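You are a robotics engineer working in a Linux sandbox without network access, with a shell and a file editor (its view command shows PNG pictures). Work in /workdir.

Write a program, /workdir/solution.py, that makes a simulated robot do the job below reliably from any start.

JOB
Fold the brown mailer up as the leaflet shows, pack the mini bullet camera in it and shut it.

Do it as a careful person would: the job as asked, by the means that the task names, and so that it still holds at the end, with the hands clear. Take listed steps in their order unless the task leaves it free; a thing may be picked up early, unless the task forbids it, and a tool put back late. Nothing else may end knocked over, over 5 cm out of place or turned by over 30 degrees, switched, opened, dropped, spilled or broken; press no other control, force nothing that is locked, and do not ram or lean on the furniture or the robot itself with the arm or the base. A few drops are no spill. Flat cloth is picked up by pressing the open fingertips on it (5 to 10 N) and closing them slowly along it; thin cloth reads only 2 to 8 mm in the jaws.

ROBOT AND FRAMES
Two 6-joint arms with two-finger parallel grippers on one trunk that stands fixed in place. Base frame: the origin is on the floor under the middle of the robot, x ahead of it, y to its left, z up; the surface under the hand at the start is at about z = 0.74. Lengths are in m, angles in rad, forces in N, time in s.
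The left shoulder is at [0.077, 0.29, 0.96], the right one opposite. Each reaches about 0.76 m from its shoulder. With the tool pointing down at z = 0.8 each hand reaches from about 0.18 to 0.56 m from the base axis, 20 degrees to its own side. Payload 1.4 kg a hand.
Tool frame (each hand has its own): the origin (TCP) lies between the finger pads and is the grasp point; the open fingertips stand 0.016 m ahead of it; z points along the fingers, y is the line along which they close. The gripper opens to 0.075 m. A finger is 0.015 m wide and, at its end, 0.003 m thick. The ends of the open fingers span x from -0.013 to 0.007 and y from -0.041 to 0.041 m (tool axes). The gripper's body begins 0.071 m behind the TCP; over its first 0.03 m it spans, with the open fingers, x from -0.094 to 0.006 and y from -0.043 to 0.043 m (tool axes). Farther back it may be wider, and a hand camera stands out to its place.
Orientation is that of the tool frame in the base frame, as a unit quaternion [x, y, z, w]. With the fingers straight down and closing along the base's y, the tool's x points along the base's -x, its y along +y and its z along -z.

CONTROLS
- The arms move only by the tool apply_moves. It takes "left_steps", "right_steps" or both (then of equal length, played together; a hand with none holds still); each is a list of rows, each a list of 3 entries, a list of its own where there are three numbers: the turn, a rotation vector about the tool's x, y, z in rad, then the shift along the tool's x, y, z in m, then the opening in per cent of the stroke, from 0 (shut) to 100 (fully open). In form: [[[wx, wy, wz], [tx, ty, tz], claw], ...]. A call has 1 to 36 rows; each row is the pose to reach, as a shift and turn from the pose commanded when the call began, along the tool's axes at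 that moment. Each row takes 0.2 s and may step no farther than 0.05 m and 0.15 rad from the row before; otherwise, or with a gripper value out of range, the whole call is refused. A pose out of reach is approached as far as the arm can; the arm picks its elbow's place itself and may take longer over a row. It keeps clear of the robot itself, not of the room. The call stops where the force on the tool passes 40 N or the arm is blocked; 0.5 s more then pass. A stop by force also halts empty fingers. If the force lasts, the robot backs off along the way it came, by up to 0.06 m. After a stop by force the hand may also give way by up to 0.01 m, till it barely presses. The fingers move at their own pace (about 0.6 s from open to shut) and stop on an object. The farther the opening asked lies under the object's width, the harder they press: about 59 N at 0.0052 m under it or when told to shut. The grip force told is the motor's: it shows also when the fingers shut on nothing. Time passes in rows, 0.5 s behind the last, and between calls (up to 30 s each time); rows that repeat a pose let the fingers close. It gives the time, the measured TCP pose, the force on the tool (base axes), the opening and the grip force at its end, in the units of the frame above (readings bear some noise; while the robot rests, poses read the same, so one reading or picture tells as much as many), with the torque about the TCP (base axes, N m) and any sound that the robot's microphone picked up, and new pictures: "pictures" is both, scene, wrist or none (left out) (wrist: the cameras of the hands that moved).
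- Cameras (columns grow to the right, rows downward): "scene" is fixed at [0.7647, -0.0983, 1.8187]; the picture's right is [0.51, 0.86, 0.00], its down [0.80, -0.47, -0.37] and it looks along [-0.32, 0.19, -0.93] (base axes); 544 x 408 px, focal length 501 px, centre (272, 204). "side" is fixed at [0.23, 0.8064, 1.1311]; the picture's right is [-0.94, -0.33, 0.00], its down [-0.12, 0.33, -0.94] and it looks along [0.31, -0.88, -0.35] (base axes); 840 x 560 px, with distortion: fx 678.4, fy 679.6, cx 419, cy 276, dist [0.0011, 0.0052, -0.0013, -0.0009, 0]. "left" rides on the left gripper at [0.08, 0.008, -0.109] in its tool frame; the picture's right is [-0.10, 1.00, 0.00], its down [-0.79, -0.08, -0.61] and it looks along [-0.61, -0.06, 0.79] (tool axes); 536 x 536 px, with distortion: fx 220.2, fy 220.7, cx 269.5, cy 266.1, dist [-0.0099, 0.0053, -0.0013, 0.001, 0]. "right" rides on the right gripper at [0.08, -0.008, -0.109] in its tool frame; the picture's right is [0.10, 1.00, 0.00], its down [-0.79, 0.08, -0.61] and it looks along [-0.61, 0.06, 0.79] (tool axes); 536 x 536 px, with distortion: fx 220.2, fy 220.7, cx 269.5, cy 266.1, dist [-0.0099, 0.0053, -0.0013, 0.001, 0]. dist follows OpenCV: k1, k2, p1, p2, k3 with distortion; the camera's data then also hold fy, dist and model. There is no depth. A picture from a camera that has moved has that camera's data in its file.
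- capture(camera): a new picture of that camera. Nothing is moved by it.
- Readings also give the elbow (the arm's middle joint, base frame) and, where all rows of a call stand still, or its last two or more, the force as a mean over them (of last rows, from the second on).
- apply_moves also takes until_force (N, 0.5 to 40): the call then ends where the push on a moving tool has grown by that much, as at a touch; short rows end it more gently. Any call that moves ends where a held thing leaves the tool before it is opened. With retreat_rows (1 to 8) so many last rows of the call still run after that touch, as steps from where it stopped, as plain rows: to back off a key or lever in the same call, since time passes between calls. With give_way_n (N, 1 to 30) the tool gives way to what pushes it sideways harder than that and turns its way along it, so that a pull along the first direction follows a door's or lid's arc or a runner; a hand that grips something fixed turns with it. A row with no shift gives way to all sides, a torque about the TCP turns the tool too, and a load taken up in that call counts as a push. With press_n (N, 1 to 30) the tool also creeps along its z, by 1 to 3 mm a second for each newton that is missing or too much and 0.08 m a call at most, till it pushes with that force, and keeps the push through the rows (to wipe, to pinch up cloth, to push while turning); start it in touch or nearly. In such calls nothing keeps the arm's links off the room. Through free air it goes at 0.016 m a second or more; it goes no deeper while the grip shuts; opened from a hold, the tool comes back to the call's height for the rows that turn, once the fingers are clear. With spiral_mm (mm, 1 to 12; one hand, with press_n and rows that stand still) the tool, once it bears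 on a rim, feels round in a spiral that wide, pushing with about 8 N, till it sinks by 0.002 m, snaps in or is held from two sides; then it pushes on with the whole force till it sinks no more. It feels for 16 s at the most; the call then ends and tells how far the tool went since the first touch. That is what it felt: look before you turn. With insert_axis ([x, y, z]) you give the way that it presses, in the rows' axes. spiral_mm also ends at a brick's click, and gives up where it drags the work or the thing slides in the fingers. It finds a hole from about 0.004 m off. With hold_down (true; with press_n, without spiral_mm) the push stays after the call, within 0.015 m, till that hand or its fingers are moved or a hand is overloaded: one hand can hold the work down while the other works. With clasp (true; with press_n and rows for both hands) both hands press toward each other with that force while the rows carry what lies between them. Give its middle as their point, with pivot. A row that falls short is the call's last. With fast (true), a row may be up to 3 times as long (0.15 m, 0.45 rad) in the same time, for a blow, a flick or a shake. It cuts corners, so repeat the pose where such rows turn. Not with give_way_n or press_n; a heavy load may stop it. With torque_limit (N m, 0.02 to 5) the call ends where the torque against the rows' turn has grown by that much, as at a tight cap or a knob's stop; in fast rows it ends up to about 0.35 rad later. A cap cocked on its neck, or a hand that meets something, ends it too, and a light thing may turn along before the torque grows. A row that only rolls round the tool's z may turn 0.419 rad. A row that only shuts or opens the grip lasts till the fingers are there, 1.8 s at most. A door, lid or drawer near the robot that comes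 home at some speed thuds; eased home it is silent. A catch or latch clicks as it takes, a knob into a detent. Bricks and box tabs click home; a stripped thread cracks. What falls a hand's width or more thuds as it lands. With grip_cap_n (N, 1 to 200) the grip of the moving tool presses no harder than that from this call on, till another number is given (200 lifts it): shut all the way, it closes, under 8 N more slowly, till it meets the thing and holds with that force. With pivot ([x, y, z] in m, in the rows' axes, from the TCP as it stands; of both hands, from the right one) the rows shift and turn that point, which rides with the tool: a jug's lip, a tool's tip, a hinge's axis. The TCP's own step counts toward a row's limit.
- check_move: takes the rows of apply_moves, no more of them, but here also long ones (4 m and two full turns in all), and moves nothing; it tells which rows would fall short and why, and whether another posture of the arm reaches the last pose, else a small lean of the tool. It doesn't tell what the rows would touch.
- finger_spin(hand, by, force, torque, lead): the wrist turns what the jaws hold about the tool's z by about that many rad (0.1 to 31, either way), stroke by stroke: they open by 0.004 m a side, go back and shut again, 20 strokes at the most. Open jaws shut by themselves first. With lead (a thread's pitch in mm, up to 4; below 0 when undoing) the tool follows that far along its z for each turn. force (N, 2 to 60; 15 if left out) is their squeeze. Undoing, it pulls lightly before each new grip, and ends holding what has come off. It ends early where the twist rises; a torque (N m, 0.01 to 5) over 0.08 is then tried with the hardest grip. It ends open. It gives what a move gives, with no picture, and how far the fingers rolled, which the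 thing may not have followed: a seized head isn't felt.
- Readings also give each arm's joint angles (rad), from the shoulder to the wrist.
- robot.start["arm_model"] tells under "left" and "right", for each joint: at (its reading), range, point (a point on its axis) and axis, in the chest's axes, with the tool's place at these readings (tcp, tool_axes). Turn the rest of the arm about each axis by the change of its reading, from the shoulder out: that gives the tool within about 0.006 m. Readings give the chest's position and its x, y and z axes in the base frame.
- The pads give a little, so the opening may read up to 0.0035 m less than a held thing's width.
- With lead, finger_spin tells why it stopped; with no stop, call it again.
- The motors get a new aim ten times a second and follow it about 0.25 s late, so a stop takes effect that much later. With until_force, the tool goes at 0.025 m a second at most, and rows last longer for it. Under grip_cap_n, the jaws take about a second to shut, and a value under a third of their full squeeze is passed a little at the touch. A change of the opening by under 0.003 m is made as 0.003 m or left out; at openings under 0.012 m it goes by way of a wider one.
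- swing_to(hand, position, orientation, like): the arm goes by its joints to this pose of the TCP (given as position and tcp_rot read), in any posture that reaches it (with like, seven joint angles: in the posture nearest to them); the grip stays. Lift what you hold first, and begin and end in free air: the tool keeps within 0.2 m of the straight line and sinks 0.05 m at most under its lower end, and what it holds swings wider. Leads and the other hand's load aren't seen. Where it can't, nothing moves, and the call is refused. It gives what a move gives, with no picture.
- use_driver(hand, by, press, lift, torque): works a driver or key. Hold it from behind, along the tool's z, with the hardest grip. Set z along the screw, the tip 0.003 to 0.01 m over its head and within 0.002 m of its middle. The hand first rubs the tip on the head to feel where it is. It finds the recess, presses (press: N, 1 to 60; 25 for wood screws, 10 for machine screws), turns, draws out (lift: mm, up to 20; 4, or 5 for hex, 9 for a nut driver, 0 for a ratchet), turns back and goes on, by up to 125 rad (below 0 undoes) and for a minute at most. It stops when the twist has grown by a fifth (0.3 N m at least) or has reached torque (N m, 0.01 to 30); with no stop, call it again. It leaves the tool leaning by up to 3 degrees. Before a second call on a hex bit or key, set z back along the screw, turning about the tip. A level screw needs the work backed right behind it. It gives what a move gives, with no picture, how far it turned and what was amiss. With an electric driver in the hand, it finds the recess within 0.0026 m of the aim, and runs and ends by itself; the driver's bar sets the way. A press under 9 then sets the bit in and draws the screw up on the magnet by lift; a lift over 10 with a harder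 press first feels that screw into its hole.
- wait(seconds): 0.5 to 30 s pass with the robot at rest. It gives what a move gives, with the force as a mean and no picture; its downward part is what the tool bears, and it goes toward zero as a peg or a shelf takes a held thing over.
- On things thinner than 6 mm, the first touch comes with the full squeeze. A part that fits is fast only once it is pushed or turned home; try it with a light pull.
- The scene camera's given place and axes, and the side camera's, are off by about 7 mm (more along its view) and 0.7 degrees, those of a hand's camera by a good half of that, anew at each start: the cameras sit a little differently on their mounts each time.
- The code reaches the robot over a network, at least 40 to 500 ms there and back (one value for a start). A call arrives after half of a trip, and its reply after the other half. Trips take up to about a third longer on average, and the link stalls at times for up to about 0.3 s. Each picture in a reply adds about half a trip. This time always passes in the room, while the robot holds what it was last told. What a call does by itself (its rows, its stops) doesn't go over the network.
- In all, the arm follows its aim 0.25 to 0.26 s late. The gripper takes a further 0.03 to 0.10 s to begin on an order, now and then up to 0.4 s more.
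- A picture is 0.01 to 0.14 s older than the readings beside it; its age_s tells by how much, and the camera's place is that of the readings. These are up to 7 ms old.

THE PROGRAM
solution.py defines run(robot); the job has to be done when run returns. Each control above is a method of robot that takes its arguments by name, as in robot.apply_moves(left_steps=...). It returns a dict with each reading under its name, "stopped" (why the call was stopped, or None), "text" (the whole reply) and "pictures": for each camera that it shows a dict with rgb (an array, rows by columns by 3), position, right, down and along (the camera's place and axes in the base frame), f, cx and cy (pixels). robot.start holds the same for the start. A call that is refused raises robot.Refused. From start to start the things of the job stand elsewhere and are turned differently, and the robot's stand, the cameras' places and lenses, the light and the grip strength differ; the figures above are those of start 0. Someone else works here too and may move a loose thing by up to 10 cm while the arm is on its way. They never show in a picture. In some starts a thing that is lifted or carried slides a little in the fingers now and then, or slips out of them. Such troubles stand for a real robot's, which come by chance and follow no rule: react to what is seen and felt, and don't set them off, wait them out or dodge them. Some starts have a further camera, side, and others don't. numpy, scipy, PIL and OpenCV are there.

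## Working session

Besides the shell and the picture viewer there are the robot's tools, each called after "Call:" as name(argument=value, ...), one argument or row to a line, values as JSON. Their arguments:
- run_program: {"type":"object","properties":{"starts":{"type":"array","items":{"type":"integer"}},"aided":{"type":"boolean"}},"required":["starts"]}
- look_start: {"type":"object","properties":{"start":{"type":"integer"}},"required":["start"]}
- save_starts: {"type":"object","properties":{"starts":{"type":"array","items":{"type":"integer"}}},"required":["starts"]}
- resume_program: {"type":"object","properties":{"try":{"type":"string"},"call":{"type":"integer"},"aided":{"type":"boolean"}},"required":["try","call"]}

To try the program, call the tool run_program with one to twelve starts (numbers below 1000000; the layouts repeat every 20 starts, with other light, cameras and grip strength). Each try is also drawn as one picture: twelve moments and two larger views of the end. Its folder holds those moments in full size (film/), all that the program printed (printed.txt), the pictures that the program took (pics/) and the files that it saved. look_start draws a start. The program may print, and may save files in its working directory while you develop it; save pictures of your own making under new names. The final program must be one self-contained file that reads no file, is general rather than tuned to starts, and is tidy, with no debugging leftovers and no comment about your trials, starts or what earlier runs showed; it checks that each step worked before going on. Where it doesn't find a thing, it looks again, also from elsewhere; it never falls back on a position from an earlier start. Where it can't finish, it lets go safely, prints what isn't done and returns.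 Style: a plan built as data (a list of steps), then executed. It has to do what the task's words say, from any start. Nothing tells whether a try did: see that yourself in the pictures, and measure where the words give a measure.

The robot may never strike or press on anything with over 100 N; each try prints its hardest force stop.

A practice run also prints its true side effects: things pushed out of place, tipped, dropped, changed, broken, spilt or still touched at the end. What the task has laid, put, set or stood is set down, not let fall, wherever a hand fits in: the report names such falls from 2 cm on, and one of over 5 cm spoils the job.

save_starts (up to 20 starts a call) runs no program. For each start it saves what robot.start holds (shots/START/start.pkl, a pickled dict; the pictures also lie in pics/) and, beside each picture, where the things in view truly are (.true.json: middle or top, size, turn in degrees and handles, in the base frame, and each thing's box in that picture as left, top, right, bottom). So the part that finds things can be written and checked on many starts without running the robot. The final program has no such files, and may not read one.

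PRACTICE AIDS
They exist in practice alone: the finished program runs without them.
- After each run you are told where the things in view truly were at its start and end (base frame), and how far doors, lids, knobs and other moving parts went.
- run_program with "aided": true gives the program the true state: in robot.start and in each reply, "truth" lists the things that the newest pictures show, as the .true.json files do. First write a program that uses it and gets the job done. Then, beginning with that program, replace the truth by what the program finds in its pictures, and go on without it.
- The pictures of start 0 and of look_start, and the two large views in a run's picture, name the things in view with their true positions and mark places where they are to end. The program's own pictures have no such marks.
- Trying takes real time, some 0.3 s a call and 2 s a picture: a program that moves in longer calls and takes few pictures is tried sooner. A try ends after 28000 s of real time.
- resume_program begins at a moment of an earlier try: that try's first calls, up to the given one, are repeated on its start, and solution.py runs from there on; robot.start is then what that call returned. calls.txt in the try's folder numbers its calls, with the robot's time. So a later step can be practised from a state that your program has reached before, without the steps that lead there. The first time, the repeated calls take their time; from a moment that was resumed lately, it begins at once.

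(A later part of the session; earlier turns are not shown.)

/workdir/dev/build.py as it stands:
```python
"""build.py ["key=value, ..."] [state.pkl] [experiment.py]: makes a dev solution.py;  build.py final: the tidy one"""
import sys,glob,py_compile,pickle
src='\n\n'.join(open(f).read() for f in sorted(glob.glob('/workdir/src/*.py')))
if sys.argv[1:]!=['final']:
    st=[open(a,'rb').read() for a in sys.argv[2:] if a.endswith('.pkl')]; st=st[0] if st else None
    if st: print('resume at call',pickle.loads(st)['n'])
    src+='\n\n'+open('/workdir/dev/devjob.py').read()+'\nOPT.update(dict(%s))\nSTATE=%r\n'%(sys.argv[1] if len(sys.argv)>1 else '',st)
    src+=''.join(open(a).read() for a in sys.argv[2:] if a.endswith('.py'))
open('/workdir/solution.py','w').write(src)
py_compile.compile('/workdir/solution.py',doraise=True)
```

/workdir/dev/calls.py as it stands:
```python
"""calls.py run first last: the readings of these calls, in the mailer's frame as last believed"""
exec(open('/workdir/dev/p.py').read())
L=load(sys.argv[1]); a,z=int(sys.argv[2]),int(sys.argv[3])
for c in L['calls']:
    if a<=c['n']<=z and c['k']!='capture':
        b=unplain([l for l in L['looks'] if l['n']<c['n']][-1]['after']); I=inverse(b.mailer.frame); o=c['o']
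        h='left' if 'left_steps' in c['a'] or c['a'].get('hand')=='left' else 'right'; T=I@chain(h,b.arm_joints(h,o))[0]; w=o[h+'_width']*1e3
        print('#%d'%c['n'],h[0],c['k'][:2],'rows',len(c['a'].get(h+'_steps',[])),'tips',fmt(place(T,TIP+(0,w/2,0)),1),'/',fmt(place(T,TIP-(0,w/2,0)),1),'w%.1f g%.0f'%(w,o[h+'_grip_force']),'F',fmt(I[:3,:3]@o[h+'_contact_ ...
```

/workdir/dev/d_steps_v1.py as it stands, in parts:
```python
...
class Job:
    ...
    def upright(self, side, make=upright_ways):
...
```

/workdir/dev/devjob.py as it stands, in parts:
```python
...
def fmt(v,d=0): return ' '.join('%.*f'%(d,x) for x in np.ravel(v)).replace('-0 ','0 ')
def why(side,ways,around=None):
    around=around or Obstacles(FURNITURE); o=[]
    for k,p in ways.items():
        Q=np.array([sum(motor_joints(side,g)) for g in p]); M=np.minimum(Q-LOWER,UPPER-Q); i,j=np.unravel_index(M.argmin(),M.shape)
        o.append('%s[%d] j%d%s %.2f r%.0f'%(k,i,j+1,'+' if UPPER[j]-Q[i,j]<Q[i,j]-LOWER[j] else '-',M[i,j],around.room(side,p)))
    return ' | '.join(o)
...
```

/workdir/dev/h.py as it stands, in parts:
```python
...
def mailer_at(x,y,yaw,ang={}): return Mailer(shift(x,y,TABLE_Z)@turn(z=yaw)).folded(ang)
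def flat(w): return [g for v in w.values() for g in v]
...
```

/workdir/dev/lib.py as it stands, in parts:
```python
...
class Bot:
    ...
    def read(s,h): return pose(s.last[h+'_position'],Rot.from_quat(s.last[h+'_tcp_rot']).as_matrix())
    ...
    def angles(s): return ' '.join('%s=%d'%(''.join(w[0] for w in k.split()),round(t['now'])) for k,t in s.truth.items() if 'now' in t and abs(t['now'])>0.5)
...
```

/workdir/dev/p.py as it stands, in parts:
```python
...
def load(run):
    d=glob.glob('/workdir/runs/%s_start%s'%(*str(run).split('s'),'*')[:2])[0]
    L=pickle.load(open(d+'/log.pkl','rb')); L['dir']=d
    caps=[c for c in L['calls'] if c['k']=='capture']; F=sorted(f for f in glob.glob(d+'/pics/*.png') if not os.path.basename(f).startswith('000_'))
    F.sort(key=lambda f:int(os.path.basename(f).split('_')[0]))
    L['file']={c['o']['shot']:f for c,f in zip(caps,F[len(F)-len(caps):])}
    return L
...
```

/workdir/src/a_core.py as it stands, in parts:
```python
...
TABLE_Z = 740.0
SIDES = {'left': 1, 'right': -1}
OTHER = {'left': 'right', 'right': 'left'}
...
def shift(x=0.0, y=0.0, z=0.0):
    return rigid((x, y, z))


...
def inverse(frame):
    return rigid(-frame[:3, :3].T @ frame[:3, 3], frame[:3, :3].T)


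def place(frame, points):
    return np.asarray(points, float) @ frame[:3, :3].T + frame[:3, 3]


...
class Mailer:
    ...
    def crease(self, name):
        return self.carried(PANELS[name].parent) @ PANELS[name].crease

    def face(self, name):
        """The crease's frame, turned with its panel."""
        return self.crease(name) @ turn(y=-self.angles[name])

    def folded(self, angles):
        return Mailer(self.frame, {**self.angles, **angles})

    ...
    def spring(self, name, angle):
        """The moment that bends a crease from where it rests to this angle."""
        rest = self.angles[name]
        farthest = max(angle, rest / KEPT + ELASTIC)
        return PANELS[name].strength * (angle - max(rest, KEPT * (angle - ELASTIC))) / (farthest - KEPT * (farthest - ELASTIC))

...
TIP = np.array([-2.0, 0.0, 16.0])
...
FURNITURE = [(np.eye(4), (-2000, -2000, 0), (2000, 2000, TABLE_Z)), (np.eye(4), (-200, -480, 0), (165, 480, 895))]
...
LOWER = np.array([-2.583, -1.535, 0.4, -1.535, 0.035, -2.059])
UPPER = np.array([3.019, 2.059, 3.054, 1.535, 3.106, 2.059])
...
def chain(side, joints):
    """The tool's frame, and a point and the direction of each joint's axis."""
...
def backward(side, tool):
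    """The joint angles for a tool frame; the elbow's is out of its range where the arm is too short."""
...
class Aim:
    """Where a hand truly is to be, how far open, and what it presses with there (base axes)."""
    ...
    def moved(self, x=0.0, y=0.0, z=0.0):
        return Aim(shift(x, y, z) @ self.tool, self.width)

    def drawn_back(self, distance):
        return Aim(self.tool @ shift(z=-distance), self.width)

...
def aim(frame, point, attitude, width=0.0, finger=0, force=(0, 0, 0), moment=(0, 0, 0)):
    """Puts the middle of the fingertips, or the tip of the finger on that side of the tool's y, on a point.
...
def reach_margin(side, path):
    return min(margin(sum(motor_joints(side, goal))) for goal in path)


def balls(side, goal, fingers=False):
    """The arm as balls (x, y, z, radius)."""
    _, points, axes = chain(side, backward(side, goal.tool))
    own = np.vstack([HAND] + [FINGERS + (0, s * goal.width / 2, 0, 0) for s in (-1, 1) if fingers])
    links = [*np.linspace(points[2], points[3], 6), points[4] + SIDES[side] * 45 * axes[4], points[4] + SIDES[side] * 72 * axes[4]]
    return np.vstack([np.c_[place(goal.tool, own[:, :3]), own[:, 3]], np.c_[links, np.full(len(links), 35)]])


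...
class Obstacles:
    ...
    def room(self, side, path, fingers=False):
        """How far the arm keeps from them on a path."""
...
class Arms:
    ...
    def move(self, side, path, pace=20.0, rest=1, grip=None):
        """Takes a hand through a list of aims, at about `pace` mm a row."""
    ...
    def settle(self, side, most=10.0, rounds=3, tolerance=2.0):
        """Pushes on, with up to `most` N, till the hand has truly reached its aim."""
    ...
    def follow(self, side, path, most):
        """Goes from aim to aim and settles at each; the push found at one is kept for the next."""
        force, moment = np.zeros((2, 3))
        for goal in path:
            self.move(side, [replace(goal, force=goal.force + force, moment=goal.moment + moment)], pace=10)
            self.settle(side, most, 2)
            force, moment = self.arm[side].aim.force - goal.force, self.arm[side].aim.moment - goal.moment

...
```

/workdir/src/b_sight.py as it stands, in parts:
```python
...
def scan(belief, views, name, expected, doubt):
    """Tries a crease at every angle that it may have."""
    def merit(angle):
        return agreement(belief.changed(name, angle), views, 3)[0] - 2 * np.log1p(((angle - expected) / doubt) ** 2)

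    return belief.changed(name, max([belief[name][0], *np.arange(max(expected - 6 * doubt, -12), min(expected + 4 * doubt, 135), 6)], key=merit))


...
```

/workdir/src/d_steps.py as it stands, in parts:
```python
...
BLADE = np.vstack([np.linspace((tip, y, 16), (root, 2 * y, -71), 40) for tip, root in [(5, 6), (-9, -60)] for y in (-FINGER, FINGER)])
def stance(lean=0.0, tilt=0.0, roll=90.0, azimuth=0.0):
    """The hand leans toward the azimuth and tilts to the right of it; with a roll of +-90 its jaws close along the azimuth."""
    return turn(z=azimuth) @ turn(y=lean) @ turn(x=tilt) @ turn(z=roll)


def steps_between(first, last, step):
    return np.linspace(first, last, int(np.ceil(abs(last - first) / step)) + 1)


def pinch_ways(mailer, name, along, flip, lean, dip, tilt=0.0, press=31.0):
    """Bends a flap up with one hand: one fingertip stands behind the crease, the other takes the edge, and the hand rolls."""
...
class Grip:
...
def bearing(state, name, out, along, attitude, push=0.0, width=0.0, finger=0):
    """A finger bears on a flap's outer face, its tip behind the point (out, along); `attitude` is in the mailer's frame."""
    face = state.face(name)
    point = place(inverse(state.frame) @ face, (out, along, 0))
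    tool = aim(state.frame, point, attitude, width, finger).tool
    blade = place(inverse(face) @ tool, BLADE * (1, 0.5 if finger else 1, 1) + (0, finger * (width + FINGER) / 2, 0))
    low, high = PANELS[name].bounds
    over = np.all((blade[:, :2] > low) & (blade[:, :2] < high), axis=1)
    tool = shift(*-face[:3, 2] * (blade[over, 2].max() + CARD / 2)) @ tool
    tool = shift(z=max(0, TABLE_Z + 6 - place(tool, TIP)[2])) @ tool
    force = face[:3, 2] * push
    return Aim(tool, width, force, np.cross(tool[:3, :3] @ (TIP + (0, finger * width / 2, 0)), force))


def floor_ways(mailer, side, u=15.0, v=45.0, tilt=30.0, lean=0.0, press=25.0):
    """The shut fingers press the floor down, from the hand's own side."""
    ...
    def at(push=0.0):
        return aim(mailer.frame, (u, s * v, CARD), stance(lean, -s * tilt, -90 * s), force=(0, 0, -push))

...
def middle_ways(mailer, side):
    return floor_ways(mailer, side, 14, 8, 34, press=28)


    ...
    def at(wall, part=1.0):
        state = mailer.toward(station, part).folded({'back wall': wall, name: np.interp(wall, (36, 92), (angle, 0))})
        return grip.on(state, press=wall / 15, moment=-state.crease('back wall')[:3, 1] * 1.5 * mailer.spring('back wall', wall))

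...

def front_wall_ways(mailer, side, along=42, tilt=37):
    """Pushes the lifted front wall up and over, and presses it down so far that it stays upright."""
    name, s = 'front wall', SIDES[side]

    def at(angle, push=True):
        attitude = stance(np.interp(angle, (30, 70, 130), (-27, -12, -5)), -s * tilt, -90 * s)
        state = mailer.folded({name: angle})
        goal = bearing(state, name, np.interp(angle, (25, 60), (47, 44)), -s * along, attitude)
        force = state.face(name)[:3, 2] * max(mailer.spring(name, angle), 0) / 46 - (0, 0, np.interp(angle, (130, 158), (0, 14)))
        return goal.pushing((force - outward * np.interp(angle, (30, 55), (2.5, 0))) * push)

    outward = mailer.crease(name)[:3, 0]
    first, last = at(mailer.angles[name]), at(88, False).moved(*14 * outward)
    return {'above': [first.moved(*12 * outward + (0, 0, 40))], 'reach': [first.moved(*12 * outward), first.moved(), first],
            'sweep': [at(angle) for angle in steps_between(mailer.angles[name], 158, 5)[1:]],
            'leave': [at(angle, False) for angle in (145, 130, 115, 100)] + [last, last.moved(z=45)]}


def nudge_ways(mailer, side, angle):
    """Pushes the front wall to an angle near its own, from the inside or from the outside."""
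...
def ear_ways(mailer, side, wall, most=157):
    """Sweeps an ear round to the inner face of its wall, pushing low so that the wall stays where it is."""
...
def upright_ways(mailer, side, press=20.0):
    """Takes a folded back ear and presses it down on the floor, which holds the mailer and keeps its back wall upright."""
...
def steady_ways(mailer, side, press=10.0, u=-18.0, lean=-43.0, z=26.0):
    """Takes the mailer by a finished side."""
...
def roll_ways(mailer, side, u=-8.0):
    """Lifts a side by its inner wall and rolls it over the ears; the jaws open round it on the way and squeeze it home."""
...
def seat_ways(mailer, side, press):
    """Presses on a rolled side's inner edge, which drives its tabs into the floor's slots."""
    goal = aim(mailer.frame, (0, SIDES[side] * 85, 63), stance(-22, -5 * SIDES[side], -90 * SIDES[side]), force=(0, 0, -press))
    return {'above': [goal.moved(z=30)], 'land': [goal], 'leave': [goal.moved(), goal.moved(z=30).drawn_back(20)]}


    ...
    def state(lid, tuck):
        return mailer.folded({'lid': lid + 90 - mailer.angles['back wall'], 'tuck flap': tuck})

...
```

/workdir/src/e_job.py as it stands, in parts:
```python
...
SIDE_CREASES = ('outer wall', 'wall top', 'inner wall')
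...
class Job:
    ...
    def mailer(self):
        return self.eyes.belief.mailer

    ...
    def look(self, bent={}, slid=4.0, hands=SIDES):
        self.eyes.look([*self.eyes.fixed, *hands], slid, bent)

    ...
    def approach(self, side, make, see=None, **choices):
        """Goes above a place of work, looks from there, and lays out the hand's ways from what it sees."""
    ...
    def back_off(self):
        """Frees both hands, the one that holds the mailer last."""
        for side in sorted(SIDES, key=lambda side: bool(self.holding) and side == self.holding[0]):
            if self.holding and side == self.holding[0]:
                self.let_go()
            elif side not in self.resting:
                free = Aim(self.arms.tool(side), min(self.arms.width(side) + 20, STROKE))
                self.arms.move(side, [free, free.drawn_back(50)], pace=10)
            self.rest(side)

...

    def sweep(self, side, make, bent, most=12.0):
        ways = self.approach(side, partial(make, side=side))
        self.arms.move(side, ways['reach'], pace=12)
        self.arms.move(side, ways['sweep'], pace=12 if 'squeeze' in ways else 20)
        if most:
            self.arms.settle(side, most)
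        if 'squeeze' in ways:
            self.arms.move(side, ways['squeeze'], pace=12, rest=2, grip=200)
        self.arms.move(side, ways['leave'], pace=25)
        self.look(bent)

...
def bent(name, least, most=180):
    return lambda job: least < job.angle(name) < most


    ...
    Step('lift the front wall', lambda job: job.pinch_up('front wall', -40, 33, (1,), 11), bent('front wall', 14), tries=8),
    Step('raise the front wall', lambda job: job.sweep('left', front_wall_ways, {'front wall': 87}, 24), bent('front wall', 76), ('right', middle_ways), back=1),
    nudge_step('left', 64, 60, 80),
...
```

```bash
cd /workdir && python3 dev/calls.py 062s0 150 222; echo; python3 dev/calls.py 062s13 97 137; echo;  python3 dev/calls.py 062s1 115 122; grep -n "def front_wall_ways" -A22 dev/d_steps_v1.py; cat dev/x6.py
```

```text
#151 l ap rows 19 tips -91.6 321.4 162.7 / -79.7 247.2 161.8 w75.1 g0 F 1 0 -1 
#152 r ap rows 13 tips 12.8 -20.0 87.9 / 12.8 -20.0 87.9 w0.0 g46 F 1 2 1 
#156 r ap rows 1 tips 13.0 -19.0 87.2 / 13.0 -19.0 87.2 w0.0 g45 F 1 0 -0 
#157 r ap rows 6 tips 12.2 -8.8 10.1 / 12.2 -8.8 10.1 w0.0 g45 F 1 0 1 
#158 r ap rows 2 tips 14.5 -7.7 10.8 / 14.5 -7.7 10.8 w0.0 g45 F 0 0 -0 
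#159 r ap rows 5 tips 14.4 -6.7 5.5 / 14.4 -6.7 5.5 w0.0 g45 F -1 -2 6 
#160 r ap rows 8 tips 9.2 -14.9 -3.0 / 9.2 -14.9 -3.0 w0.0 g46 F 1 1 25 
#164 l ap rows 22 tips -115.9 42.1 46.8 / -116.1 42.1 46.7 w0.2 g0 F 2 0 1 
#168 l ap rows 1 tips -117.8 42.5 45.8 / -117.9 42.5 45.7 w0.2 g0 F 1 1 -0 
#169 l ap rows 7 tips -119.8 43.8 5.7 / -120.0 43.8 5.6 w0.2 g0 F -1 1 4 stopped in row 6 (left hand): the force on the tool passed its limit at 40 N (the readings are from after the stop); the commanded pose is now the measured one
#170 r ap rows 8 tips 9.1 -15.8 -6.0 / 9.1 -15.8 -6.0 w0.0 g46 F 1 3 30 
#171 l ap rows 7 tips -128.6 73.9 46.1 / -146.7 74.0 37.0 w20.2 g0 F 1 -1 -2 
#172 l ap rows 20 tips -92.9 322.7 163.0 / -81.2 248.5 163.2 w75.1 g0 F -3 0 0 
#173 l sw rows 0 tips -92.6 321.7 163.2 / -80.7 247.6 163.3 w75.1 g0 F -1 -1 -0 
#174 r ap rows 12 tips 8.4 -30.8 86.8 / 8.4 -30.8 86.8 w0.0 g46 F -1 0 -1 
#175 r ap rows 13 tips 5.1 -295.1 168.6 / 17.5 -369.1 172.3 w75.1 g0 F 0 1 -1 
#176 r sw rows 0 tips 8.9 -294.9 167.6 / 20.2 -369.1 169.1 w75.1 g0 F 2 2 0 
#181 r ap rows 13 tips 12.4 -20.2 88.9 / 12.4 -20.2 88.9 w0.0 g46 F -2 -2 0 
#185 r ap rows 1 tips 11.8 -20.3 88.4 / 11.8 -20.3 88.4 w0.0 g46 F -2 -2 -0 
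#186 r ap rows 6 tips 14.5 -8.8 10.3 / 14.5 -8.8 10.3 w0.0 g45 F 2 1 0 
#187 r ap rows 5 tips 16.2 -6.5 6.0 / 16.2 -6.5 6.0 w0.0 g46 F 0 -2 5 
#188 r ap rows 8 tips 10.3 -15.3 -4.4 / 10.3 -15.3 -4.4 w0.0 g46 F 1 0 24 
#192 l ap rows 24 tips -115.8 42.2 46.4 / -115.9 42.2 46.3 w0.2 g0 F 1 -1 -1 
#196 l ap rows 1 tips -116.0 41.9 46.2 / -116.1 41.9 46.1 w0.2 g0 F -1 0 1 
#197 l ap rows 7 tips -107.5 41.2 7.4 / -107.5 41.2 7.4 w0.0 g0 F -5 1 4 
#198 l ap rows 29 tips -54.3 54.2 3.3 / -54.3 54.2 3.3 w0.0 g0 F -4 0 18 
#199 l ap rows 3 tips -53.1 53.6 3.8 / -53.1 53.6 3.8 w0.0 g0 F -7 1 15 
#200 l ap rows 3 tips -51.2 52.9 4.5 / -51.2 52.9 4.5 w0.0 g0 F -7 2 9 
#201 l ap rows 3 tips -23.8 51.6 8.0 / -23.8 51.6 8.0 w0.0 g0 F -8 3 5 
#202 l ap rows 11 tips -75.0 41.3 90.9 / -75.2 41.3 90.9 w0.2 g0 F 0 1 -0 
#207 l ap rows 5 tips -91.5 41.6 76.8 / -91.7 41.6 76.7 w0.2 g0 F -1 -1 0 
#211 l ap rows 1 tips -90.8 41.7 77.6 / -91.0 41.7 77.6 w0.2 g0 F -5 -1 1 
#212 l ap rows 8 tips -79.4 40.9 38.0 / -79.4 40.9 38.0 w0.0 g0 F -3 -1 1 
#213 l ap rows 20 tips -42.5 44.4 18.6 / -42.5 44.4 18.6 w0.0 g0 F -10 3 21 
#214 l ap rows 3 tips -41.6 42.3 18.9 / -41.6 42.3 18.9 w0.0 g0 F -9 2 17 
#215 l ap rows 3 tips -40.3 42.0 19.0 / -40.3 42.0 19.0 w0.0 g0 F -11 4 18 
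#216 l ap rows 2 tips -39.3 41.6 19.3 / -39.3 41.6 19.3 w0.0 g0 F -14 4 17 
#217 l ap rows 13 tips -75.4 41.7 89.2 / -75.6 41.7 89.2 w0.2 g0 F 0 0 -1 
#222 l ap rows 27 tips -185.8 290.7 163.5 / -157.7 221.1 163.6 w75.1 g0 F 0 -1 -1 

#98 l ap rows 1 tips -45.4 40.8 19.0 / -120.4 40.6 14.1 w75.2 g0 F 0 -1 -2 
#99 l ap rows 1 tips -44.2 39.8 13.1 / -119.2 39.8 7.2 w75.2 g0 F 1 0 2 
#100 l ap rows 5 tips -45.3 40.6 3.4 / -120.3 40.6 -1.9 w75.2 g0 F -1 1 6 
#101 l ap rows 9 tips -55.2 42.8 -4.7 / -129.2 43.1 -5.8 w74.0 g0 F 7 1 26 
#102 l ap rows 4 tips -51.8 45.4 1.0 / -112.5 45.5 -1.8 w60.8 g0 F 0 1 6 stopped in row 4 (left hand): the arm was blocked (hand on something outside); the commanded pose is now the measured one
#103 l ap rows 7 tips -53.4 46.1 42.7 / -128.2 46.2 41.6 w74.8 g0 F 0 0 -1 
#104 l ap rows 19 tips -130.6 299.9 154.6 / -110.6 227.9 154.9 w74.8 g0 F 0 0 0 
#105 l sw rows 0 tips -127.4 300.0 164.7 / -107.6 227.9 165.0 w74.8 g0 F 3 1 -0 
#110 l ap rows 19 tips -45.3 40.8 20.3 / -119.9 40.6 15.2 w74.8 g0 F 1 0 -0 
#114 l ap rows 1 tips -45.9 40.6 19.8 / -120.5 40.2 14.9 w74.8 g0 F 1 0 -2 
#115 l ap rows 1 tips -43.2 40.2 11.7 / -117.8 39.8 5.9 w74.8 g0 F -1 -1 2 
#116 l ap rows 5 tips -46.0 40.5 3.3 / -120.7 40.5 -1.5 w74.8 g0 F -1 1 8 
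#117 l ap rows 9 tips -56.2 42.0 -5.1 / -130.1 43.3 -5.9 w74.0 g0 F 6 0 28 
#118 l ap rows 4 tips -59.9 42.8 -6.1 / -123.1 43.7 -6.7 w63.2 g15 F -1 1 30 
#119 l ap rows 36 tips -51.7 39.8 -0.6 / -110.0 40.4 19.3 w61.6 g9 F -3 0 29 
#120 l ap rows 27 tips -56.8 38.2 -0.1 / -81.6 38.5 16.0 w29.6 g0 F 5 -2 24 
#121 l ap rows 5 tips -57.7 38.8 1.0 / -127.9 38.8 25.5 w74.4 g0 F 1 0 14 
#122 l ap rows 7 tips -46.0 39.6 67.9 / -121.2 39.4 68.2 w75.2 g0 F 1 0 -2 
#127 l ap rows 5 tips -42.7 40.1 31.0 / -117.8 39.9 33.4 w75.2 g0 F -1 1 0 
#131 l ap rows 1 tips -42.7 40.0 31.3 / -117.8 39.8 33.6 w75.2 g0 F -1 0 0 
#132 l ap rows 2 tips -42.8 41.1 10.7 / -118.0 40.9 13.3 w75.2 g0 F 0 -1 2 
#133 l ap rows 5 tips -43.7 41.4 1.3 / -118.4 41.2 3.9 w74.8 g0 F -1 0 5 
#134 l ap rows 9 tips -51.7 44.1 -5.4 / -126.3 44.0 -0.4 w74.8 g0 F 0 0 29 
#135 l ap rows 4 tips -51.8 43.5 -5.7 / -120.1 43.4 -1.0 w68.4 g14 F -3 -1 30 
#136 l ap rows 36 tips -46.3 40.0 -0.7 / -105.3 40.0 25.2 w64.4 g7 F -2 0 30 
#137 l ap rows 17 tips -74.5 48.8 8.1 / -115.5 47.1 38.7 w51.2 g0 F 1 0 2 stopped in row 17 (left hand): the arm was blocked (hand on something outside); the commanded pose is now the measured one

#116 l ap rows 1 tips -45.8 40.5 24.2 / -120.5 40.5 19.5 w74.8 g0 F -1 1 2 
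#117 l ap rows 2 tips -44.1 39.2 11.5 / -118.7 39.2 6.5 w74.8 g0 F -1 0 1 
#118 l ap rows 5 tips -44.9 39.3 3.1 / -119.4 39.4 -1.9 w74.6 g0 F 1 0 8 
#119 l ap rows 9 tips -52.9 38.2 -4.1 / -126.9 39.4 -5.9 w74.0 g0 F 8 -1 27 
#120 l ap rows 4 tips -57.6 40.1 -8.5 / -121.4 41.0 -9.1 w63.8 g8 F 0 0 28 
#121 l ap rows 36 tips -49.0 39.6 -3.6 / -108.2 40.1 15.6 w62.2 g8 F -4 1 28 
#122 l ap rows 27 tips -49.8 41.0 3.0 / -99.5 39.8 33.5 w58.3 g0 F 1 0 4 stopped in row 26 (left hand): the force on the tool passed its limit at 41 N (the readings are from after the stop); the commanded pose is now the measured one
96:def front_wall_ways(mailer, side, along=48, tilt=22):
97-    """Pushes the lifted front wall up and over, and presses it down so far that it stays upright."""
98-    name, s = 'front wall', SIDES[side]
99-
100-    def at(angle, push=True):
101-        attitude = stance(np.interp(angle, (30, 70, 130), (-27, -12, -5)), -s * tilt, -90 * s)
102-        state = mailer.folded({name: angle})
103-        goal = bearing(state, name, np.interp(angle, (25, 60), (47, 41)), -s * along, attitude)
104-        force = state.face(name)[:3, 2] * max(mailer.spring(name, angle), 0) / 46 - (0, 0, np.interp(angle, (130, 158), (0, 14)))
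105-        return goal.pushing(force * push)
106-
107-    first, outward = at(mailer.angles[name]), mailer.crease(name)[:3, 0]
108-    last = at(88, False).moved(*14 * outward)
109-    return {'above': [first.moved(*12 * outward + (0, 0, 40))], 'reach': [first.moved(*12 * outward), first.moved(*3 * outward)],
110-            'sweep': [at(angle) for angle in steps_between(mailer.angles[name], 158, 7)[1:]],
111-            'leave': [at(angle, False) for angle in (145, 130, 115, 100)] + [last, last.moved(z=45)]}
112-
113-
114-def nudge_ways(mailer, side, angle):
115-    """Pushes the front wall to an angle near its own, from the inside or from the outside."""
116-    s = SIDES[side]
117-    inward = 1 if angle > mailer.angles['front wall'] else -1
118-
SETUP=((422,11,-12),{'front wall':69,'back wall':58})
def go(J):
    J.cams=['scene','side']
    J.look(); a=J.arms; m=J.mailer.folded({}); n='front wall'; print(m.angles[n])
    if J.sim: J.hold('right',15,40)
    def at(angle,push=True):
        g=bearing(m.folded({n:angle}),n,40,-48,stance(np.interp(angle,(30,70,130),(-27,-12,-5)),-22,-90),0)
        if push:
            M=max(m.spring(n,angle),0)/44; nrm=m.folded({n:angle}).face(n)[:3,2]; way=nrm+np.interp(angle,(110,150),(0,1))*np.array([0,0,-1.]); F=way*M/(way@nrm)
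            g=Aim(g.tool,0,F,np.cross(g.tool[:3,:3]@TIP,F))
        return g
    a.move('left',[at(55,False).moved(-25,0,50),at(55,False).moved(-25)]); J.say('left','behind')
    a.move('left',[at(x) for x in range(60,131,7)]); J.say('left','130')
    for x in(140,150,158,166):
        a.move('left',[at(x)]); J.say('left','%d'%x)
    a.settle('left',20); J.say('left','settled')
    a.move('left',[at(x,False) for x in(150,130,115,100,85)]+[at(75,False).moved(-10),at(75,False).moved(-10,0,50)]); J.say('left','free')
```

```bash
cd /workdir && ls runs/062_start0/*.pkl | tr '\n' ' ' && python3 - <<'E'
p='src/d_steps.py'; s=open(p).read()
s=s.replace("""        force = state.face(name)[:3, 2] * max(mailer.spring(name, angle), 0) / 46 - (0, 0, np.interp(angle, (130, 158), (0, 14)))
        return goal""","""        force = state.face(name)[:3, 2] * max(mailer.spring(name, angle), 0) / 40
        return goal""")
s=s.replace("""            'sweep': [at(angle) for angle in steps_between(mailer.angles[name], 158, 5)[1:]],
            'leave': [at(angle, False) for angle in (145, 130, 115, 100)]""","""            'sweep': [at(angle) for angle in steps_between(mailer.angles[name], 112, 5)[1:]],
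            'flatten': [at(angle) for angle in (120, 130, 140, 149, 157, 165)],
            'leave': [at(angle, False) for angle in (145, 130, 115, 100)]""")
open(p,'w').write(s)
p='src/e_job.py'; s=open(p).read()
s=s.replace("""        if most:
            self.arms.settle(side, most)
""","""        self.arms.follow(side, ways.get('flatten', []), most)
        if most:
            self.arms.settle(side, most)
""")
s=s.replace("""                self.arms.move(side, [free, free.drawn_back(50)], pace=10)""","""                self.arms.move(side, [within_reach(side, goal) for goal in (free, free.drawn_back(25), free.drawn_back(50))], pace=10)""")
open(p,'w').write(s)
p='src/a_core.py'; s=open(p).read()
s=s.replace('''def balls(side, goal, fingers=False):''','''def within_reach(side, goal):
    return replace(goal, tool=chain(side, np.clip(backward(side, goal.tool), LOWER, UPPER))[0])


def balls(side, goal, fingers=False):''')
open(p,'w').write(s)
E
python3 dev/build.py "oracle=True,last=6,peek=(6,),split=40,cams=('side',)" runs/062_start0/state_6_150.pkl
```

```text
runs/062_start0/log.pkl runs/062_start0/state_0_0.pkl runs/062_start0/state_1_12.pkl runs/062_start0/state_2_25.pkl runs/062_start0/state_3_47.pkl runs/062_start0/state_4_63.pkl runs/062_start0/state_5_180.pkl runs/062_start0/state_5_206.pkl runs/062_start0/state_5_95.pkl runs/062_start0/state_6_150.pkl runs/062_start0/state_6_180.pkl runs/062_start0/state_6_206.pkl runs/062_start0/state_7_221.pkl runs/062_start0/state_8_221.pkl runs/062_start0/state_9_249.pkl resume at call 150
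```

Call:
resume_program(
  try="062_start0",
  call=150,
  aided=true,
)

```text
start 0: the program ran to its end; ended at 364 s after 118 calls; force stops 1, the hardest at 45 N; side effects: none; picture: runs/063_start0/film.png
truly, at the start (base frame, m): brown mailer middle [0.401, 0.1, 0.741], turned -80.0 degrees; mini bullet camera middle [0.537, -0.235, 0.761], turned 145.0 degrees; brown mailer inside top [0.405, 0.101, 0.743], turned -80.0 degrees; brown mailer front wall middle [0.319, 0.086, 0.741], turned to 0.0 degrees (shut 90.0, open 0.0); brown mailer left front ear middle [0.301, 0.199, 0.741], turned to -0.0 degrees (shut 90.0, open 0.0); brown mailer left outer wall middle [0.38, 0.221, 0.741], turned to -0.0 degrees (shut 90.0, open 0.0); brown mailer right front ear middle [0.339, -0.025, 0.741], turned to -0.0 degrees (shut 90.0, open 0.0); brown mailer left wall top middle [0.375, 0.253, 0.741], turned to 0.0 degrees (shut 90.0, open 0.0); brown mailer back wall middle [0.483, 0.114, 0.741], turned to -0.0 degrees (shut 90.0, open 0.0); brown mailer left inner wall middle [0.369, 0.284, 0.741], turned to 0.0 degrees (shut 90.0, open 0.0); brown mailer right outer wall middle [0.421, -0.02, 0.741], turned to -0.0 degrees (shut 90.0, open 0.0); brown mailer left back ear middle [0.462, 0.226, 0.741], turned to 0.0 degrees (shut 90.0, open 0.0); brown mailer right wall top middle [0.427, -0.052, 0.741], turned to 0.0 degrees (shut 90.0, open 0.0); brown mailer right back ear middle [0.5, 0.002, 0.741], turned to 0.0 degrees (shut 90.0, open 0.0); brown mailer right inner wall middle [0.432, -0.084, 0.741], turned to 0.0 degrees (shut 90.0, open 0.0); brown mailer lid middle [0.563, 0.128, 0.741], turned to -0.0 degrees (shut 90.0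, open 0.0)
truly, at the end (base frame, m): brown mailer middle [0.402, 0.017, 0.741], turned -100.0 degrees; mini bullet camera middle [0.407, -0.411, 0.761], turned 0.0 degrees; brown mailer inside top [0.406, 0.016, 0.743], turned -100.0 degrees; brown mailer left inner wall middle [0.436, 0.201, 0.742], turned to -0.0 degrees (shut 90.0, open 0.0); brown mailer right inner wall middle [0.368, -0.167, 0.742], turned to -0.0 degrees (shut 90.0, open 0.0); brown mailer left front ear middle [0.357, 0.136, 0.77], turned to -35.4 degrees (shut 90.0, open 0.0); brown mailer left wall top middle [0.43, 0.169, 0.742], turned to 1.0 degrees (shut 90.0, open 0.0); brown mailer right wall top middle [0.374, -0.135, 0.742], turned to -0.0 degrees (shut 90.0, open 0.0); brown mailer left outer wall middle [0.424, 0.138, 0.742], turned to 0.0 degrees (shut 90.0, open 0.0); brown mailer right lid wing middle [0.492, -0.105, 0.837], turned to 0.1 degrees (shut 90.0, open 0.0); brown mailer right back ear middle [0.448, -0.107, 0.765], turned to -0.0 degrees (shut 90.0, open 0.0); brown mailer right outer wall middle [0.38, -0.103, 0.742], turned to 0.0 degrees (shut 90.0, open 0.0); brown mailer right front ear middle [0.317, -0.078, 0.77], turned to -35.4 degrees (shut 90.0, open 0.0); brown mailer left back ear middle [0.481, 0.116, 0.77], turned to 22.3 degrees (shut 90.0, open 0.0); brown mailer left lid wing middle [0.531, 0.098, 0.836], turned to -3.2 degrees (shut 90.0, open 0.0); brown mailer front wall middle [0.351, 0.027, 0.77], turned to 93.5 degrees (shut 90.0, open 0.0)
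truly, parts that move: brown mailer front wall turns from 90 (shut) to 0 (open) degrees: 0 at the start, 0 to 157.6 on the way, 93.5 at the end; brown mailer left front ear turns from 90 (shut) to 0 (open) degrees: -0 at the start, -67.3 to 1.4 on the way, -35.4 at the end; brown mailer left outer wall turns from 90 (shut) to 0 (open) degrees: -0 at the start, -1.6 to 1.2 on the way, 0 at the end; brown mailer right front ear turns from 90 (shut) to 0 (open) degrees: -0 at the start, -67.3 to 0.1 on the way, -35.4 at the end; brown mailer left wall top turns from 90 (shut) to 0 (open) degrees: 0 at the start, -0.1 to 1.5 on the way, 1 at the end; brown mailer back wall turns from 90 (shut) to 0 (open) degrees: -0 at the start, -0 to 129.1 on the way, 59.7 at the end; brown mailer left inner wall turns from 90 (shut) to 0 (open) degrees: 0 at the start, 0 to 0 on the way, -0 at the end; brown mailer right outer wall turns from 90 (shut) to 0 (open) degrees: -0 at the start, -0 to 0.4 on the way, 0 at the end
raise the front wall: the left arm was stopped: stopped in row 8 (left hand): the force on the tool passed its limit at 45 N (the readings are from after the stop); the commanded pose is now the measured one
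left []
```

```bash
cd /workdir && cut -c1-190 runs/063_start0/dev.txt; head -c 600 runs/063_start0/calls.txt; python3 - <<'E'
exec(open('/workdir/dev/p.py').read())
L=load('063')
for c in L['calls']:
    if c['o'].get('stopped'): print(c['n'],c['o']['text'][:1200]); print(np.round([r[1] for r in c['a']['left_steps']],4),[r[2] for r in c['a']['left_steps']])
E
```

```text
S6 #150 raise the front wall
  L0 #155 ssr q0.96 0s | fw=16 bw=60 lbe=22 llw=-3 @394 17 -9 | d 7 0 -0  
    #157 r tip 13 -20 87 err -1 -1 -2 F -2 -1 1 w0 g45 |  @394 17 -9
    #159 r tip 12 -9 10 err -2 -1 -2 F 0 -1 2 w0 g45 |  @394 17 -9
    #161 r tip 13 -8 11 err -1 0 -1 F -2 -3 0 w0 g45 |  @394 17 -9
    #163 r tip 14 -6 5 err 0 2 9 F -1 -2 6 w0 g45 |  @396 18 -9
    #165 r tip 10 -15 -4 err -4 -7 -6 F 1 2 25 w0 g45 |  @396 18 -9
  L1 #168 ssl q0.98 0s |  @396 18 -9 | d 6 0 -0  
  L2 #172 ssl q0.90 0s |  @396 18 -9 | d 6 0 -0  
    #174 l tip -118 44 45 err -1 2 -1 F 0 1 1 w0 g0 |  @396 18 -9
   stop #175: stopped in row 8 (left hand): the force on the tool passed its limit at 45 N (the readings are from 
    #177 r tip 8 -17 -6 err -4 -7 -8 F 1 4 28 w0 g45 |  @396 19 -9
   TROUBLE #177 Trouble('the left arm was stopped: stopped in row 8 (left hand): the force on the tool passed its limit at 45 N (the readings are from after the stop); the commanded pose is 
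    #179 l tip -135 76 42 err 1 1 1 F 1 -1 -2 w20 g0 | fw=20 @400 17 -10
    #183 r tip 7 -32 87 err -6 -6 -11 F 0 1 -1 w0 g46 |  @399 16 -10
  L3 #189 sslr q0.95 0s |  @399 16 -10 | d 7 -1 -0  
S5 #189 lift the front wall
S6 #189 raise the front wall
  L4 #193 ssr q0.96 0s |  @399 16 -10 | d 6 0 -0  
    #195 r tip 14 -19 89 err 0 0 -1 F 1 1 0 w0 g46 |  @399 16 -10
    #197 r tip 15 -9 11 err 1 -1 -1 F 1 1 2 w0 g45 |  @399 16 -10
    #199 r tip 16 -7 6 err 2 1 9 F 0 -1 4 w0 g45 |  @401 18 -10
    #201 r tip 11 -16 -5 err -3 -8 -7 F 1 1 26 w0 g45 |  @401 18 -10
  L5 #204 ssl q0.96 0s |  @401 18 -10 | d 6 -1 -0  
  L6 #208 ssl q0.91 0s |  @401 18 -10 | d 6 -1 -0  
    #210 l tip -118 42 46 err -2 0 -0 F 0 0 -0 w0 g0 |  @401 18 -10
    #212 l tip -107 41 6 err -3 -1 -0 F -5 3 7 w0 g0 | fw=16 @402 17 -10
    #214 l tip -39 41 46 err 4 -1 2 F -6 0 2 w0 g0 | fw=110 @402 17 -10
    #216 l tip -33 41 44 err 5 -1 1 F -6 0 2 w0 g0 | fw=119 @402 17 -10
    #218 l tip -34 41 44 err 4 -1 1 F -5 -1 2 w0 g0 |  @402 17 -10
    #220 l tip -34 41 44 err 4 -1 1 F -2 -1 1 w0 g0 |  @402 17 -10
    #222 l tip -29 41 42 err 1 -1 2 F -5 -1 4 w0 g0 | fw=125 @402 17 -10
    #224 l tip -27 41 40 err 4 -1 1 F -4 -2 4 w0 g0 | fw=129 @402 17 -10
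    #226 l tip -27 41 40 err 3 -1 1 F -1 -2 2 w0 g0 |  @402 17 -10
    #228 l tip -24 41 37 err 1 -1 2 F -5 0 3 w0 g0 | fw=135 @402 17 -10
    #230 l tip -24 42 37 err 1 0 2 F -2 -1 4 w0 g0 |  @402 17 -10
    #232 l tip -23 42 36 err 1 0 1 F -2 -2 7 w0 g0 | lfe=-3 rfe=-3 @402 17 -10
    #234 l tip -21 41 34 err -2 -1 5 F -5 0 9 w0 g0 | fw=139 lfe=-8 rfe=-8 @402 17 -10
    #236 l tip -20 41 33 err -1 -1 3 F -1 1 10 w0 g0 | fw=141 lfe=-14 rfe=-14 @402 17 -10
    #238 l tip -20 41 32 err 0 -1 2 F -4 1 11 w0 g0 | fw=143 lfe=-18 rfe=-18 @402 17 -10
    #240 l tip -19 41 29 err -3 -1 5 F -7 2 14 w0 g0 | fw=146 lfe=-26 rfe=-26 @402 17 -10
    #242 l tip -18 42 27 err -2 0 2 F -5 2 16 w0 g0 | fw=149 lfe=-35 rfe=-35 @402 17 -10
    #244 l tip -17 40 26 err -1 -2 2 F -7 4 19 w0 g0 | fw=151 lfe=-42 rfe=-42 @402 17 -10
    #246 l tip -16 41 24 err -3 -1 6 F -9 4 18 w0 g0 | fw=153 lfe=-52 rfe=-52 @402 17 -10
    #248 l tip -16 39 24 err -3 -3 5 F -11 8 21 w0 g0 | lfe=-57 rfe=-57 @402 17 -10
    #250 l tip -16 40 23 err -3 -2 4 F -12 9 23 w0 g0 | fw=155 lfe=-60 rfe=-60 @402 17 -10
    #252 l tip -16 39 23 err -3 -3 4 F -11 8 24 w0 g0 | lfe=-62 rfe=-62 @402 17 -10
    #254 l tip -15 39 23 err -2 -3 4 F -12 9 23 w0 g0 | fw=158 lfe=-65 rfe=-65 @402 17 -10
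    #256 l tip -15 39 22 err -2 -3 3 F -12 9 22 w0 g0 | lfe=-67 rfe=-67 @402 17 -10
    #258 l tip -76 40 89 err -2 -2 -1 F 0 0 -2 w0 g0 | fw=94 lfe=-35 rfe=-35 @402 17 -10
  L7 #262 sslr q0.78 6s |  @402 17 -10 | d 6 -1 -1 lfe+30 rfe+37 
END []
    #264 l tip -85 70 128 err -1 -1 -1 F 0 -1 -2 w20 g0 |  @402 17 -10
    #267 r tip 14 -27 97 err 2 -1 -1 F -1 0 -2 w0 g45 |  @402 17 -10
1 2.0 s apply_moves
2 4.5 s apply_moves
3 5.3 s swing_to
4 5.5 s capture
5 8.4 s apply_moves
6 9.2 s swing_to
7 9.3 s capture
8 12.0 s apply_moves
9 12.1 s capture
10 12.4 s capture
11 12.7 s capture
12 12.9 s capture
13 15.7 s apply_moves
14 18.6 s apply_moves
15 19.4 s swing_to
16 19.5 s capture
17 20.5 s apply_moves
18 23.9 s apply_moves
19 26.6 s apply_moves
20 27.8 s apply_moves
21 32.7 s apply_moves
22 34.1 s apply_moves
23 35.8 s apply_moves
24 38.2 s apply_moves
25 38.3 s capture
26 41.7 s apply_moves
27 44.1 s apply_moves
28 44.9 s swing_to
29 45.0 s capture
30 45.2 s capture
31 45.4 175 t: 266.9
left_position: [0.2847, 0.0972, 0.7491]
left_tcp_rot: [0.76, 0.541, -0.112, 0.342]
left_contact_force: [0.0, -0.5, 0.0]
left_ft_torque: [-0.01, 0.0, -0.04]
left_width: 0.0002
left_grip_force: 0.1
left_joint angles: [0.637, 0.403, 0.0, 2.782, -0.675, 1.164, -1.131]
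left_elbow: [0.1589, 0.2261, 1.203]
right_position: [0.4074, 0.0014, 0.7601]
right_tcp_rot: [-0.609, 0.738, 0.184, 0.224]
right_contact_force: [0.2, 0.8, -0.3]
right_ft_torque: [0.03, -0.04, 0.02]
right_width: 0.0
right_grip_force: 45.0
right_joint angles: [0.632, 0.731, 0.0, 1.805, 0.15, 1.185, -0.656]
right_elbow: [0.218, -0.1839, 1.1569]
left joints allow a turn about the tool's z of: [0.873, -1.571]
chest position: [-0.0001, -0.0, 0.9599]
chest axes: [[1.0, -0.0001, 0.0], [0.0001, 1.0, 0.0], [0.0, 0.0, 1.0]]
stops so far: 1, the hardest at 45 N
stopped in row 8 (left hand): the force on the tool passed its limit at 45 N (the readings are from after the stop); the commanded pose is now the measured one
[[ 0.0076 -0.0085  0.0081]
 [ 0.0129 -0.0129  0.0155]
 [ 0.0182 -0.0173  0.0228]
 [ 0.0235 -0.0214  0.0303]
 [ 0.0261 -0.0112  0.0332]
 [ 0.0278 -0.0057  0.0351]
 [ 0.0258  0.0151  0.0344]
 [ 0.0258  0.0151  0.0344]] [0.0, 0.0, 0.0, 0.0, 0.0, 0.0, 0.0, 0.0]
```

```bash
cd /workdir && python3 - <<'E'
p='src/d_steps.py'; s=open(p).read()
a=s.index("def front_wall_ways"); b=s.index("def nudge_ways")
s=s[:a]+'''def front_wall_ways(mailer, side, along=42, tilt=37):
    """Pushes the lifted front wall up and over, and presses it down so far that it stays upright."""
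    name, s = 'front wall', SIDES[side]

    def at(angle, push=1.0):
        attitude = stance(np.interp(angle, (30, 70, 130), (-29, -12, -5)), -s * tilt, -90 * s)
        return bearing(mailer.folded({name: angle}), name, 44, -s * along, attitude, push * max(mailer.spring(name, angle), 0) / 50)

    outward, rest = mailer.crease(name)[:3, 0], mailer.angles[name]
    first, last = at(rest, 0).moved(*10 * outward), at(88, 0).moved(*14 * outward)
    return {'above': [first.moved(z=40)], 'reach': [first], 'lift': [at(rest + more) for more in (2, 8, 15, 23)],
            'sweep': [at(angle) for angle in steps_between(rest + 23, 112, 5)[1:]],
            'flatten': [at(angle) for angle in (122, 132, 141, 148, 154)],
            'leave': [at(angle, 0) for angle in (145, 130, 115, 100)] + [last, last.moved(z=45)]}


'''+s[b:]
s=s.replace("""    tool = shift(z=max(0, TABLE_Z + 6 - place(tool, TIP)[2])) @ tool
""","")
s=s.replace("""    tool = aim(state.frame, point, attitude, width, finger).tool
    blade""","""    tool = aim(state.frame, point, attitude, width, finger).tool
    blade""")
s=s.replace("""    force = face[:3, 2] * push
    return Aim(tool, width, force,""","""    tool = shift(z=max(0, TABLE_Z + 2.5 - place(tool, BLADE)[:, 2].min())) @ tool
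    force = face[:3, 2] * push
    return Aim(tool, width, force,""")
open(p,'w').write(s)
p='src/e_job.py'; s=open(p).read()
s=s.replace("""        self.arms.follow(side, ways.get('flatten', []), most)
""","")
s=s.replace("""    def sweep(self, side, make, bent, most=12.0):""","""    def raise_front(self):
        side, arms = 'left', self.arms
        ways = self.approach(side, partial(front_wall_ways, side=side))
        arms.follow(side, ways['reach'], 2)
        arms.follow(side, ways['lift'], 7)
        arms.move(side, ways['sweep'])
        arms.follow(side, ways['flatten'], 20)
        arms.move(side, ways['leave'], pace=25)
        self.look({'front wall': 85, 'left front ear': -18, 'right front ear': -18})

    def sweep(self, side, make, bent, most=12.0):""")
s=s.replace("lambda job: job.sweep('left', front_wall_ways, {'front wall': 87}, 24), bent('front wall', 76)","Job.raise_front, bent('front wall', 80)")
open(p,'w').write(s)
p='src/b_sight.py'; s=open(p).read()
s=s.replace("max(expected - 6 * doubt, -12)","max(expected - 6 * doubt, -45 if 'front ear' in name else -12)")
open(p,'w').write(s)
E
cat > /tmp/t3.py <<'E'
exec(open('/workdir/dev/h.py').read())
m=mailer_at(402,17,-10,{'front wall':16,'back wall':60})
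w=front_wall_ways(m,'left'); I=inverse(m.frame)
for k in ('reach','lift'):
    for g in w[k]: print(k,fmt(place(I@g.tool,TIP),1),fmt(g.force,1))
w=roll_ways(mailer_at(402,17,-10,{'front wall':86,'back wall':90}),'left')
for g in w['reach']+w['sweep'][:3]: print(fmt(place(I@g.tool,TIP),1))
A={'back wall':60,'left back ear':22}
B={**A,'front wall':72}
C={**B,'front wall':86,**{f'{h} {n}':82 for h in SIDES for n in('front ear','back ear')}}
D={**C,'back wall':88,**{f'left {n}':90 for n in SIDE_CREASES}}
def E(side,ways,other=None):
    p=flat(ways); return min(reach_margin(side,p)/.15,Obstacles(FURNITURE,*([balls(OTHER[side],other,True)] if other else [])).room(side,p)/15+.6)
def allsteps(x,y,yaw):
    a,b,c,d=[mailer_at(x,y,yaw,k) for k in({**A,'front wall':16},B,C,D)]
    o={}
    o['pinch']=max(E('left',pinch_ways(a,'front wall',-40,1,33,4,t)) for t in (0,-10,10,-20,20))
    h=middle_ways(a,'right'); o['mid']=E('right',h); o['fw']=E('left',front_wall_ways(a,'left'),h['land'][0])
    for s in SIDES:
        h=floor_ways(b,OTHER[s]); o['fl'+OTHER[s][0]]=E(OTHER[s],h)
        for wl in('front','back'): o[s[0]+wl[0]]=E(s,ear_ways(b,s,wl),h['land'][0])
        o['n'+s[0]]=E(s,nudge_ways(c,s,64 if s=='left' else 98),h['land'][0])
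    h=upright_ways(c,'right'); o['up']=E('right',h); o['rl']=E('left',roll_ways(c,'left'),h['level'][0]); o['sl']=E('left',seat_ways(d,'left',30),h['level'][0])
    h=steady_ways(d,'left'); o['st']=E('left',h); o['rr']=E('right',roll_ways(d,'right'),h['level'][0]); o['sr']=E('right',seat_ways(d,'right',30),h['level'][0])
    return o
for p in [(425,15,-4),(405,15,-4),(385,15,-4),(445,15,-4),(415,35,-4),(415,-5,-4),(415,-25,-4),(415,15,-10),(415,15,-16),(415,15,2),(415,15,8),(415,0,0),(400,0,0)]:
    print(p,' '.join('%s %.1f'%kv for kv in allsteps(*p).items() if kv[1]<1))
E
python3 /tmp/t3.py
```

```text
reach -111.8 42.0 7.6 0.0 0.0 0.0
lift -101.9 42.0 7.6 0.1 -0.0 0.2
lift -101.1 42.0 7.6 0.4 -0.1 0.9
lift -98.6 42.0 12.6 0.9 -0.2 1.6
lift -96.0 42.0 19.5 1.7 -0.3 2.2
-8.0 234.5 16.0
-8.0 194.5 16.0
-8.0 186.3 43.1
-8.0 173.5 64.6
-8.0 157.8 80.3
(425, 15, -4) sr 1.0
(405, 15, -4) sl 0.9 sr 0.8
(385, 15, -4) fw 0.5 sl 0.6 rr 0.5 sr 0.5
(445, 15, -4) 
(415, 35, -4) sr 0.8
(415, -5, -4) sl 0.9 sr 1.0
(415, -25, -4) sl 0.9
(415, 15, -10) sr 0.7
(415, 15, -16) sl 0.8 sr 0.6
(415, 15, 2) sl 0.9
(415, 15, 8) fw 0.9 sl 0.8 sr 0.9
(415, 0, 0) sl 0.9
(400, 0, 0) fw 0.9 sl 0.7
```

```bash
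cd /workdir && sed -i "s/first, last = at(rest, 0).moved(\*10 \* outward)/first, last = at(rest, 0).moved(*18 * outward)/" src/d_steps.py && cat >> /tmp/t3.py <<'E'
print()
for yaw in (-26,-22,-18,-14,-4,6,12,16):
    b=mailer_at(421,9,yaw,B)
    print(yaw,' '.join('%s %.1f'%kv for kv in allsteps(421,9,yaw).items() if kv[1]<1))
print(why('left',ear_ways(mailer_at(427,9,-22,B),'left','back')))
E
python3 /tmp/t3.py | tail -10; python3 dev/build.py "oracle=True,last=12,peek=(6,),split=40,cams=('side',)" runs/062_start0/state_6_150.pkl
```

```text
-26 pinch 0.9 lf 0.6 lb -1.1 rf 0.5 rl -1.4 sl 0.1 rr 0.3 sr 0.7
-22 lb -0.1 rl -1.2 sl 0.4 sr 0.6
-18 rl 0.9 sl 0.8 sr 0.6
-14 sr 0.6
-4 sr 1.0
6 sl 0.9
12 fw 0.4 sl 1.0 sr 0.5
16 fw 0.1 rb -1.1 sr 0.1
above[0] j3- -0.16 r121 | reach[0] j3- 0.03 r69 | sweep[0] j3- 0.56 r75 | leave[4] j5- 0.90 r80
resume at call 150
```

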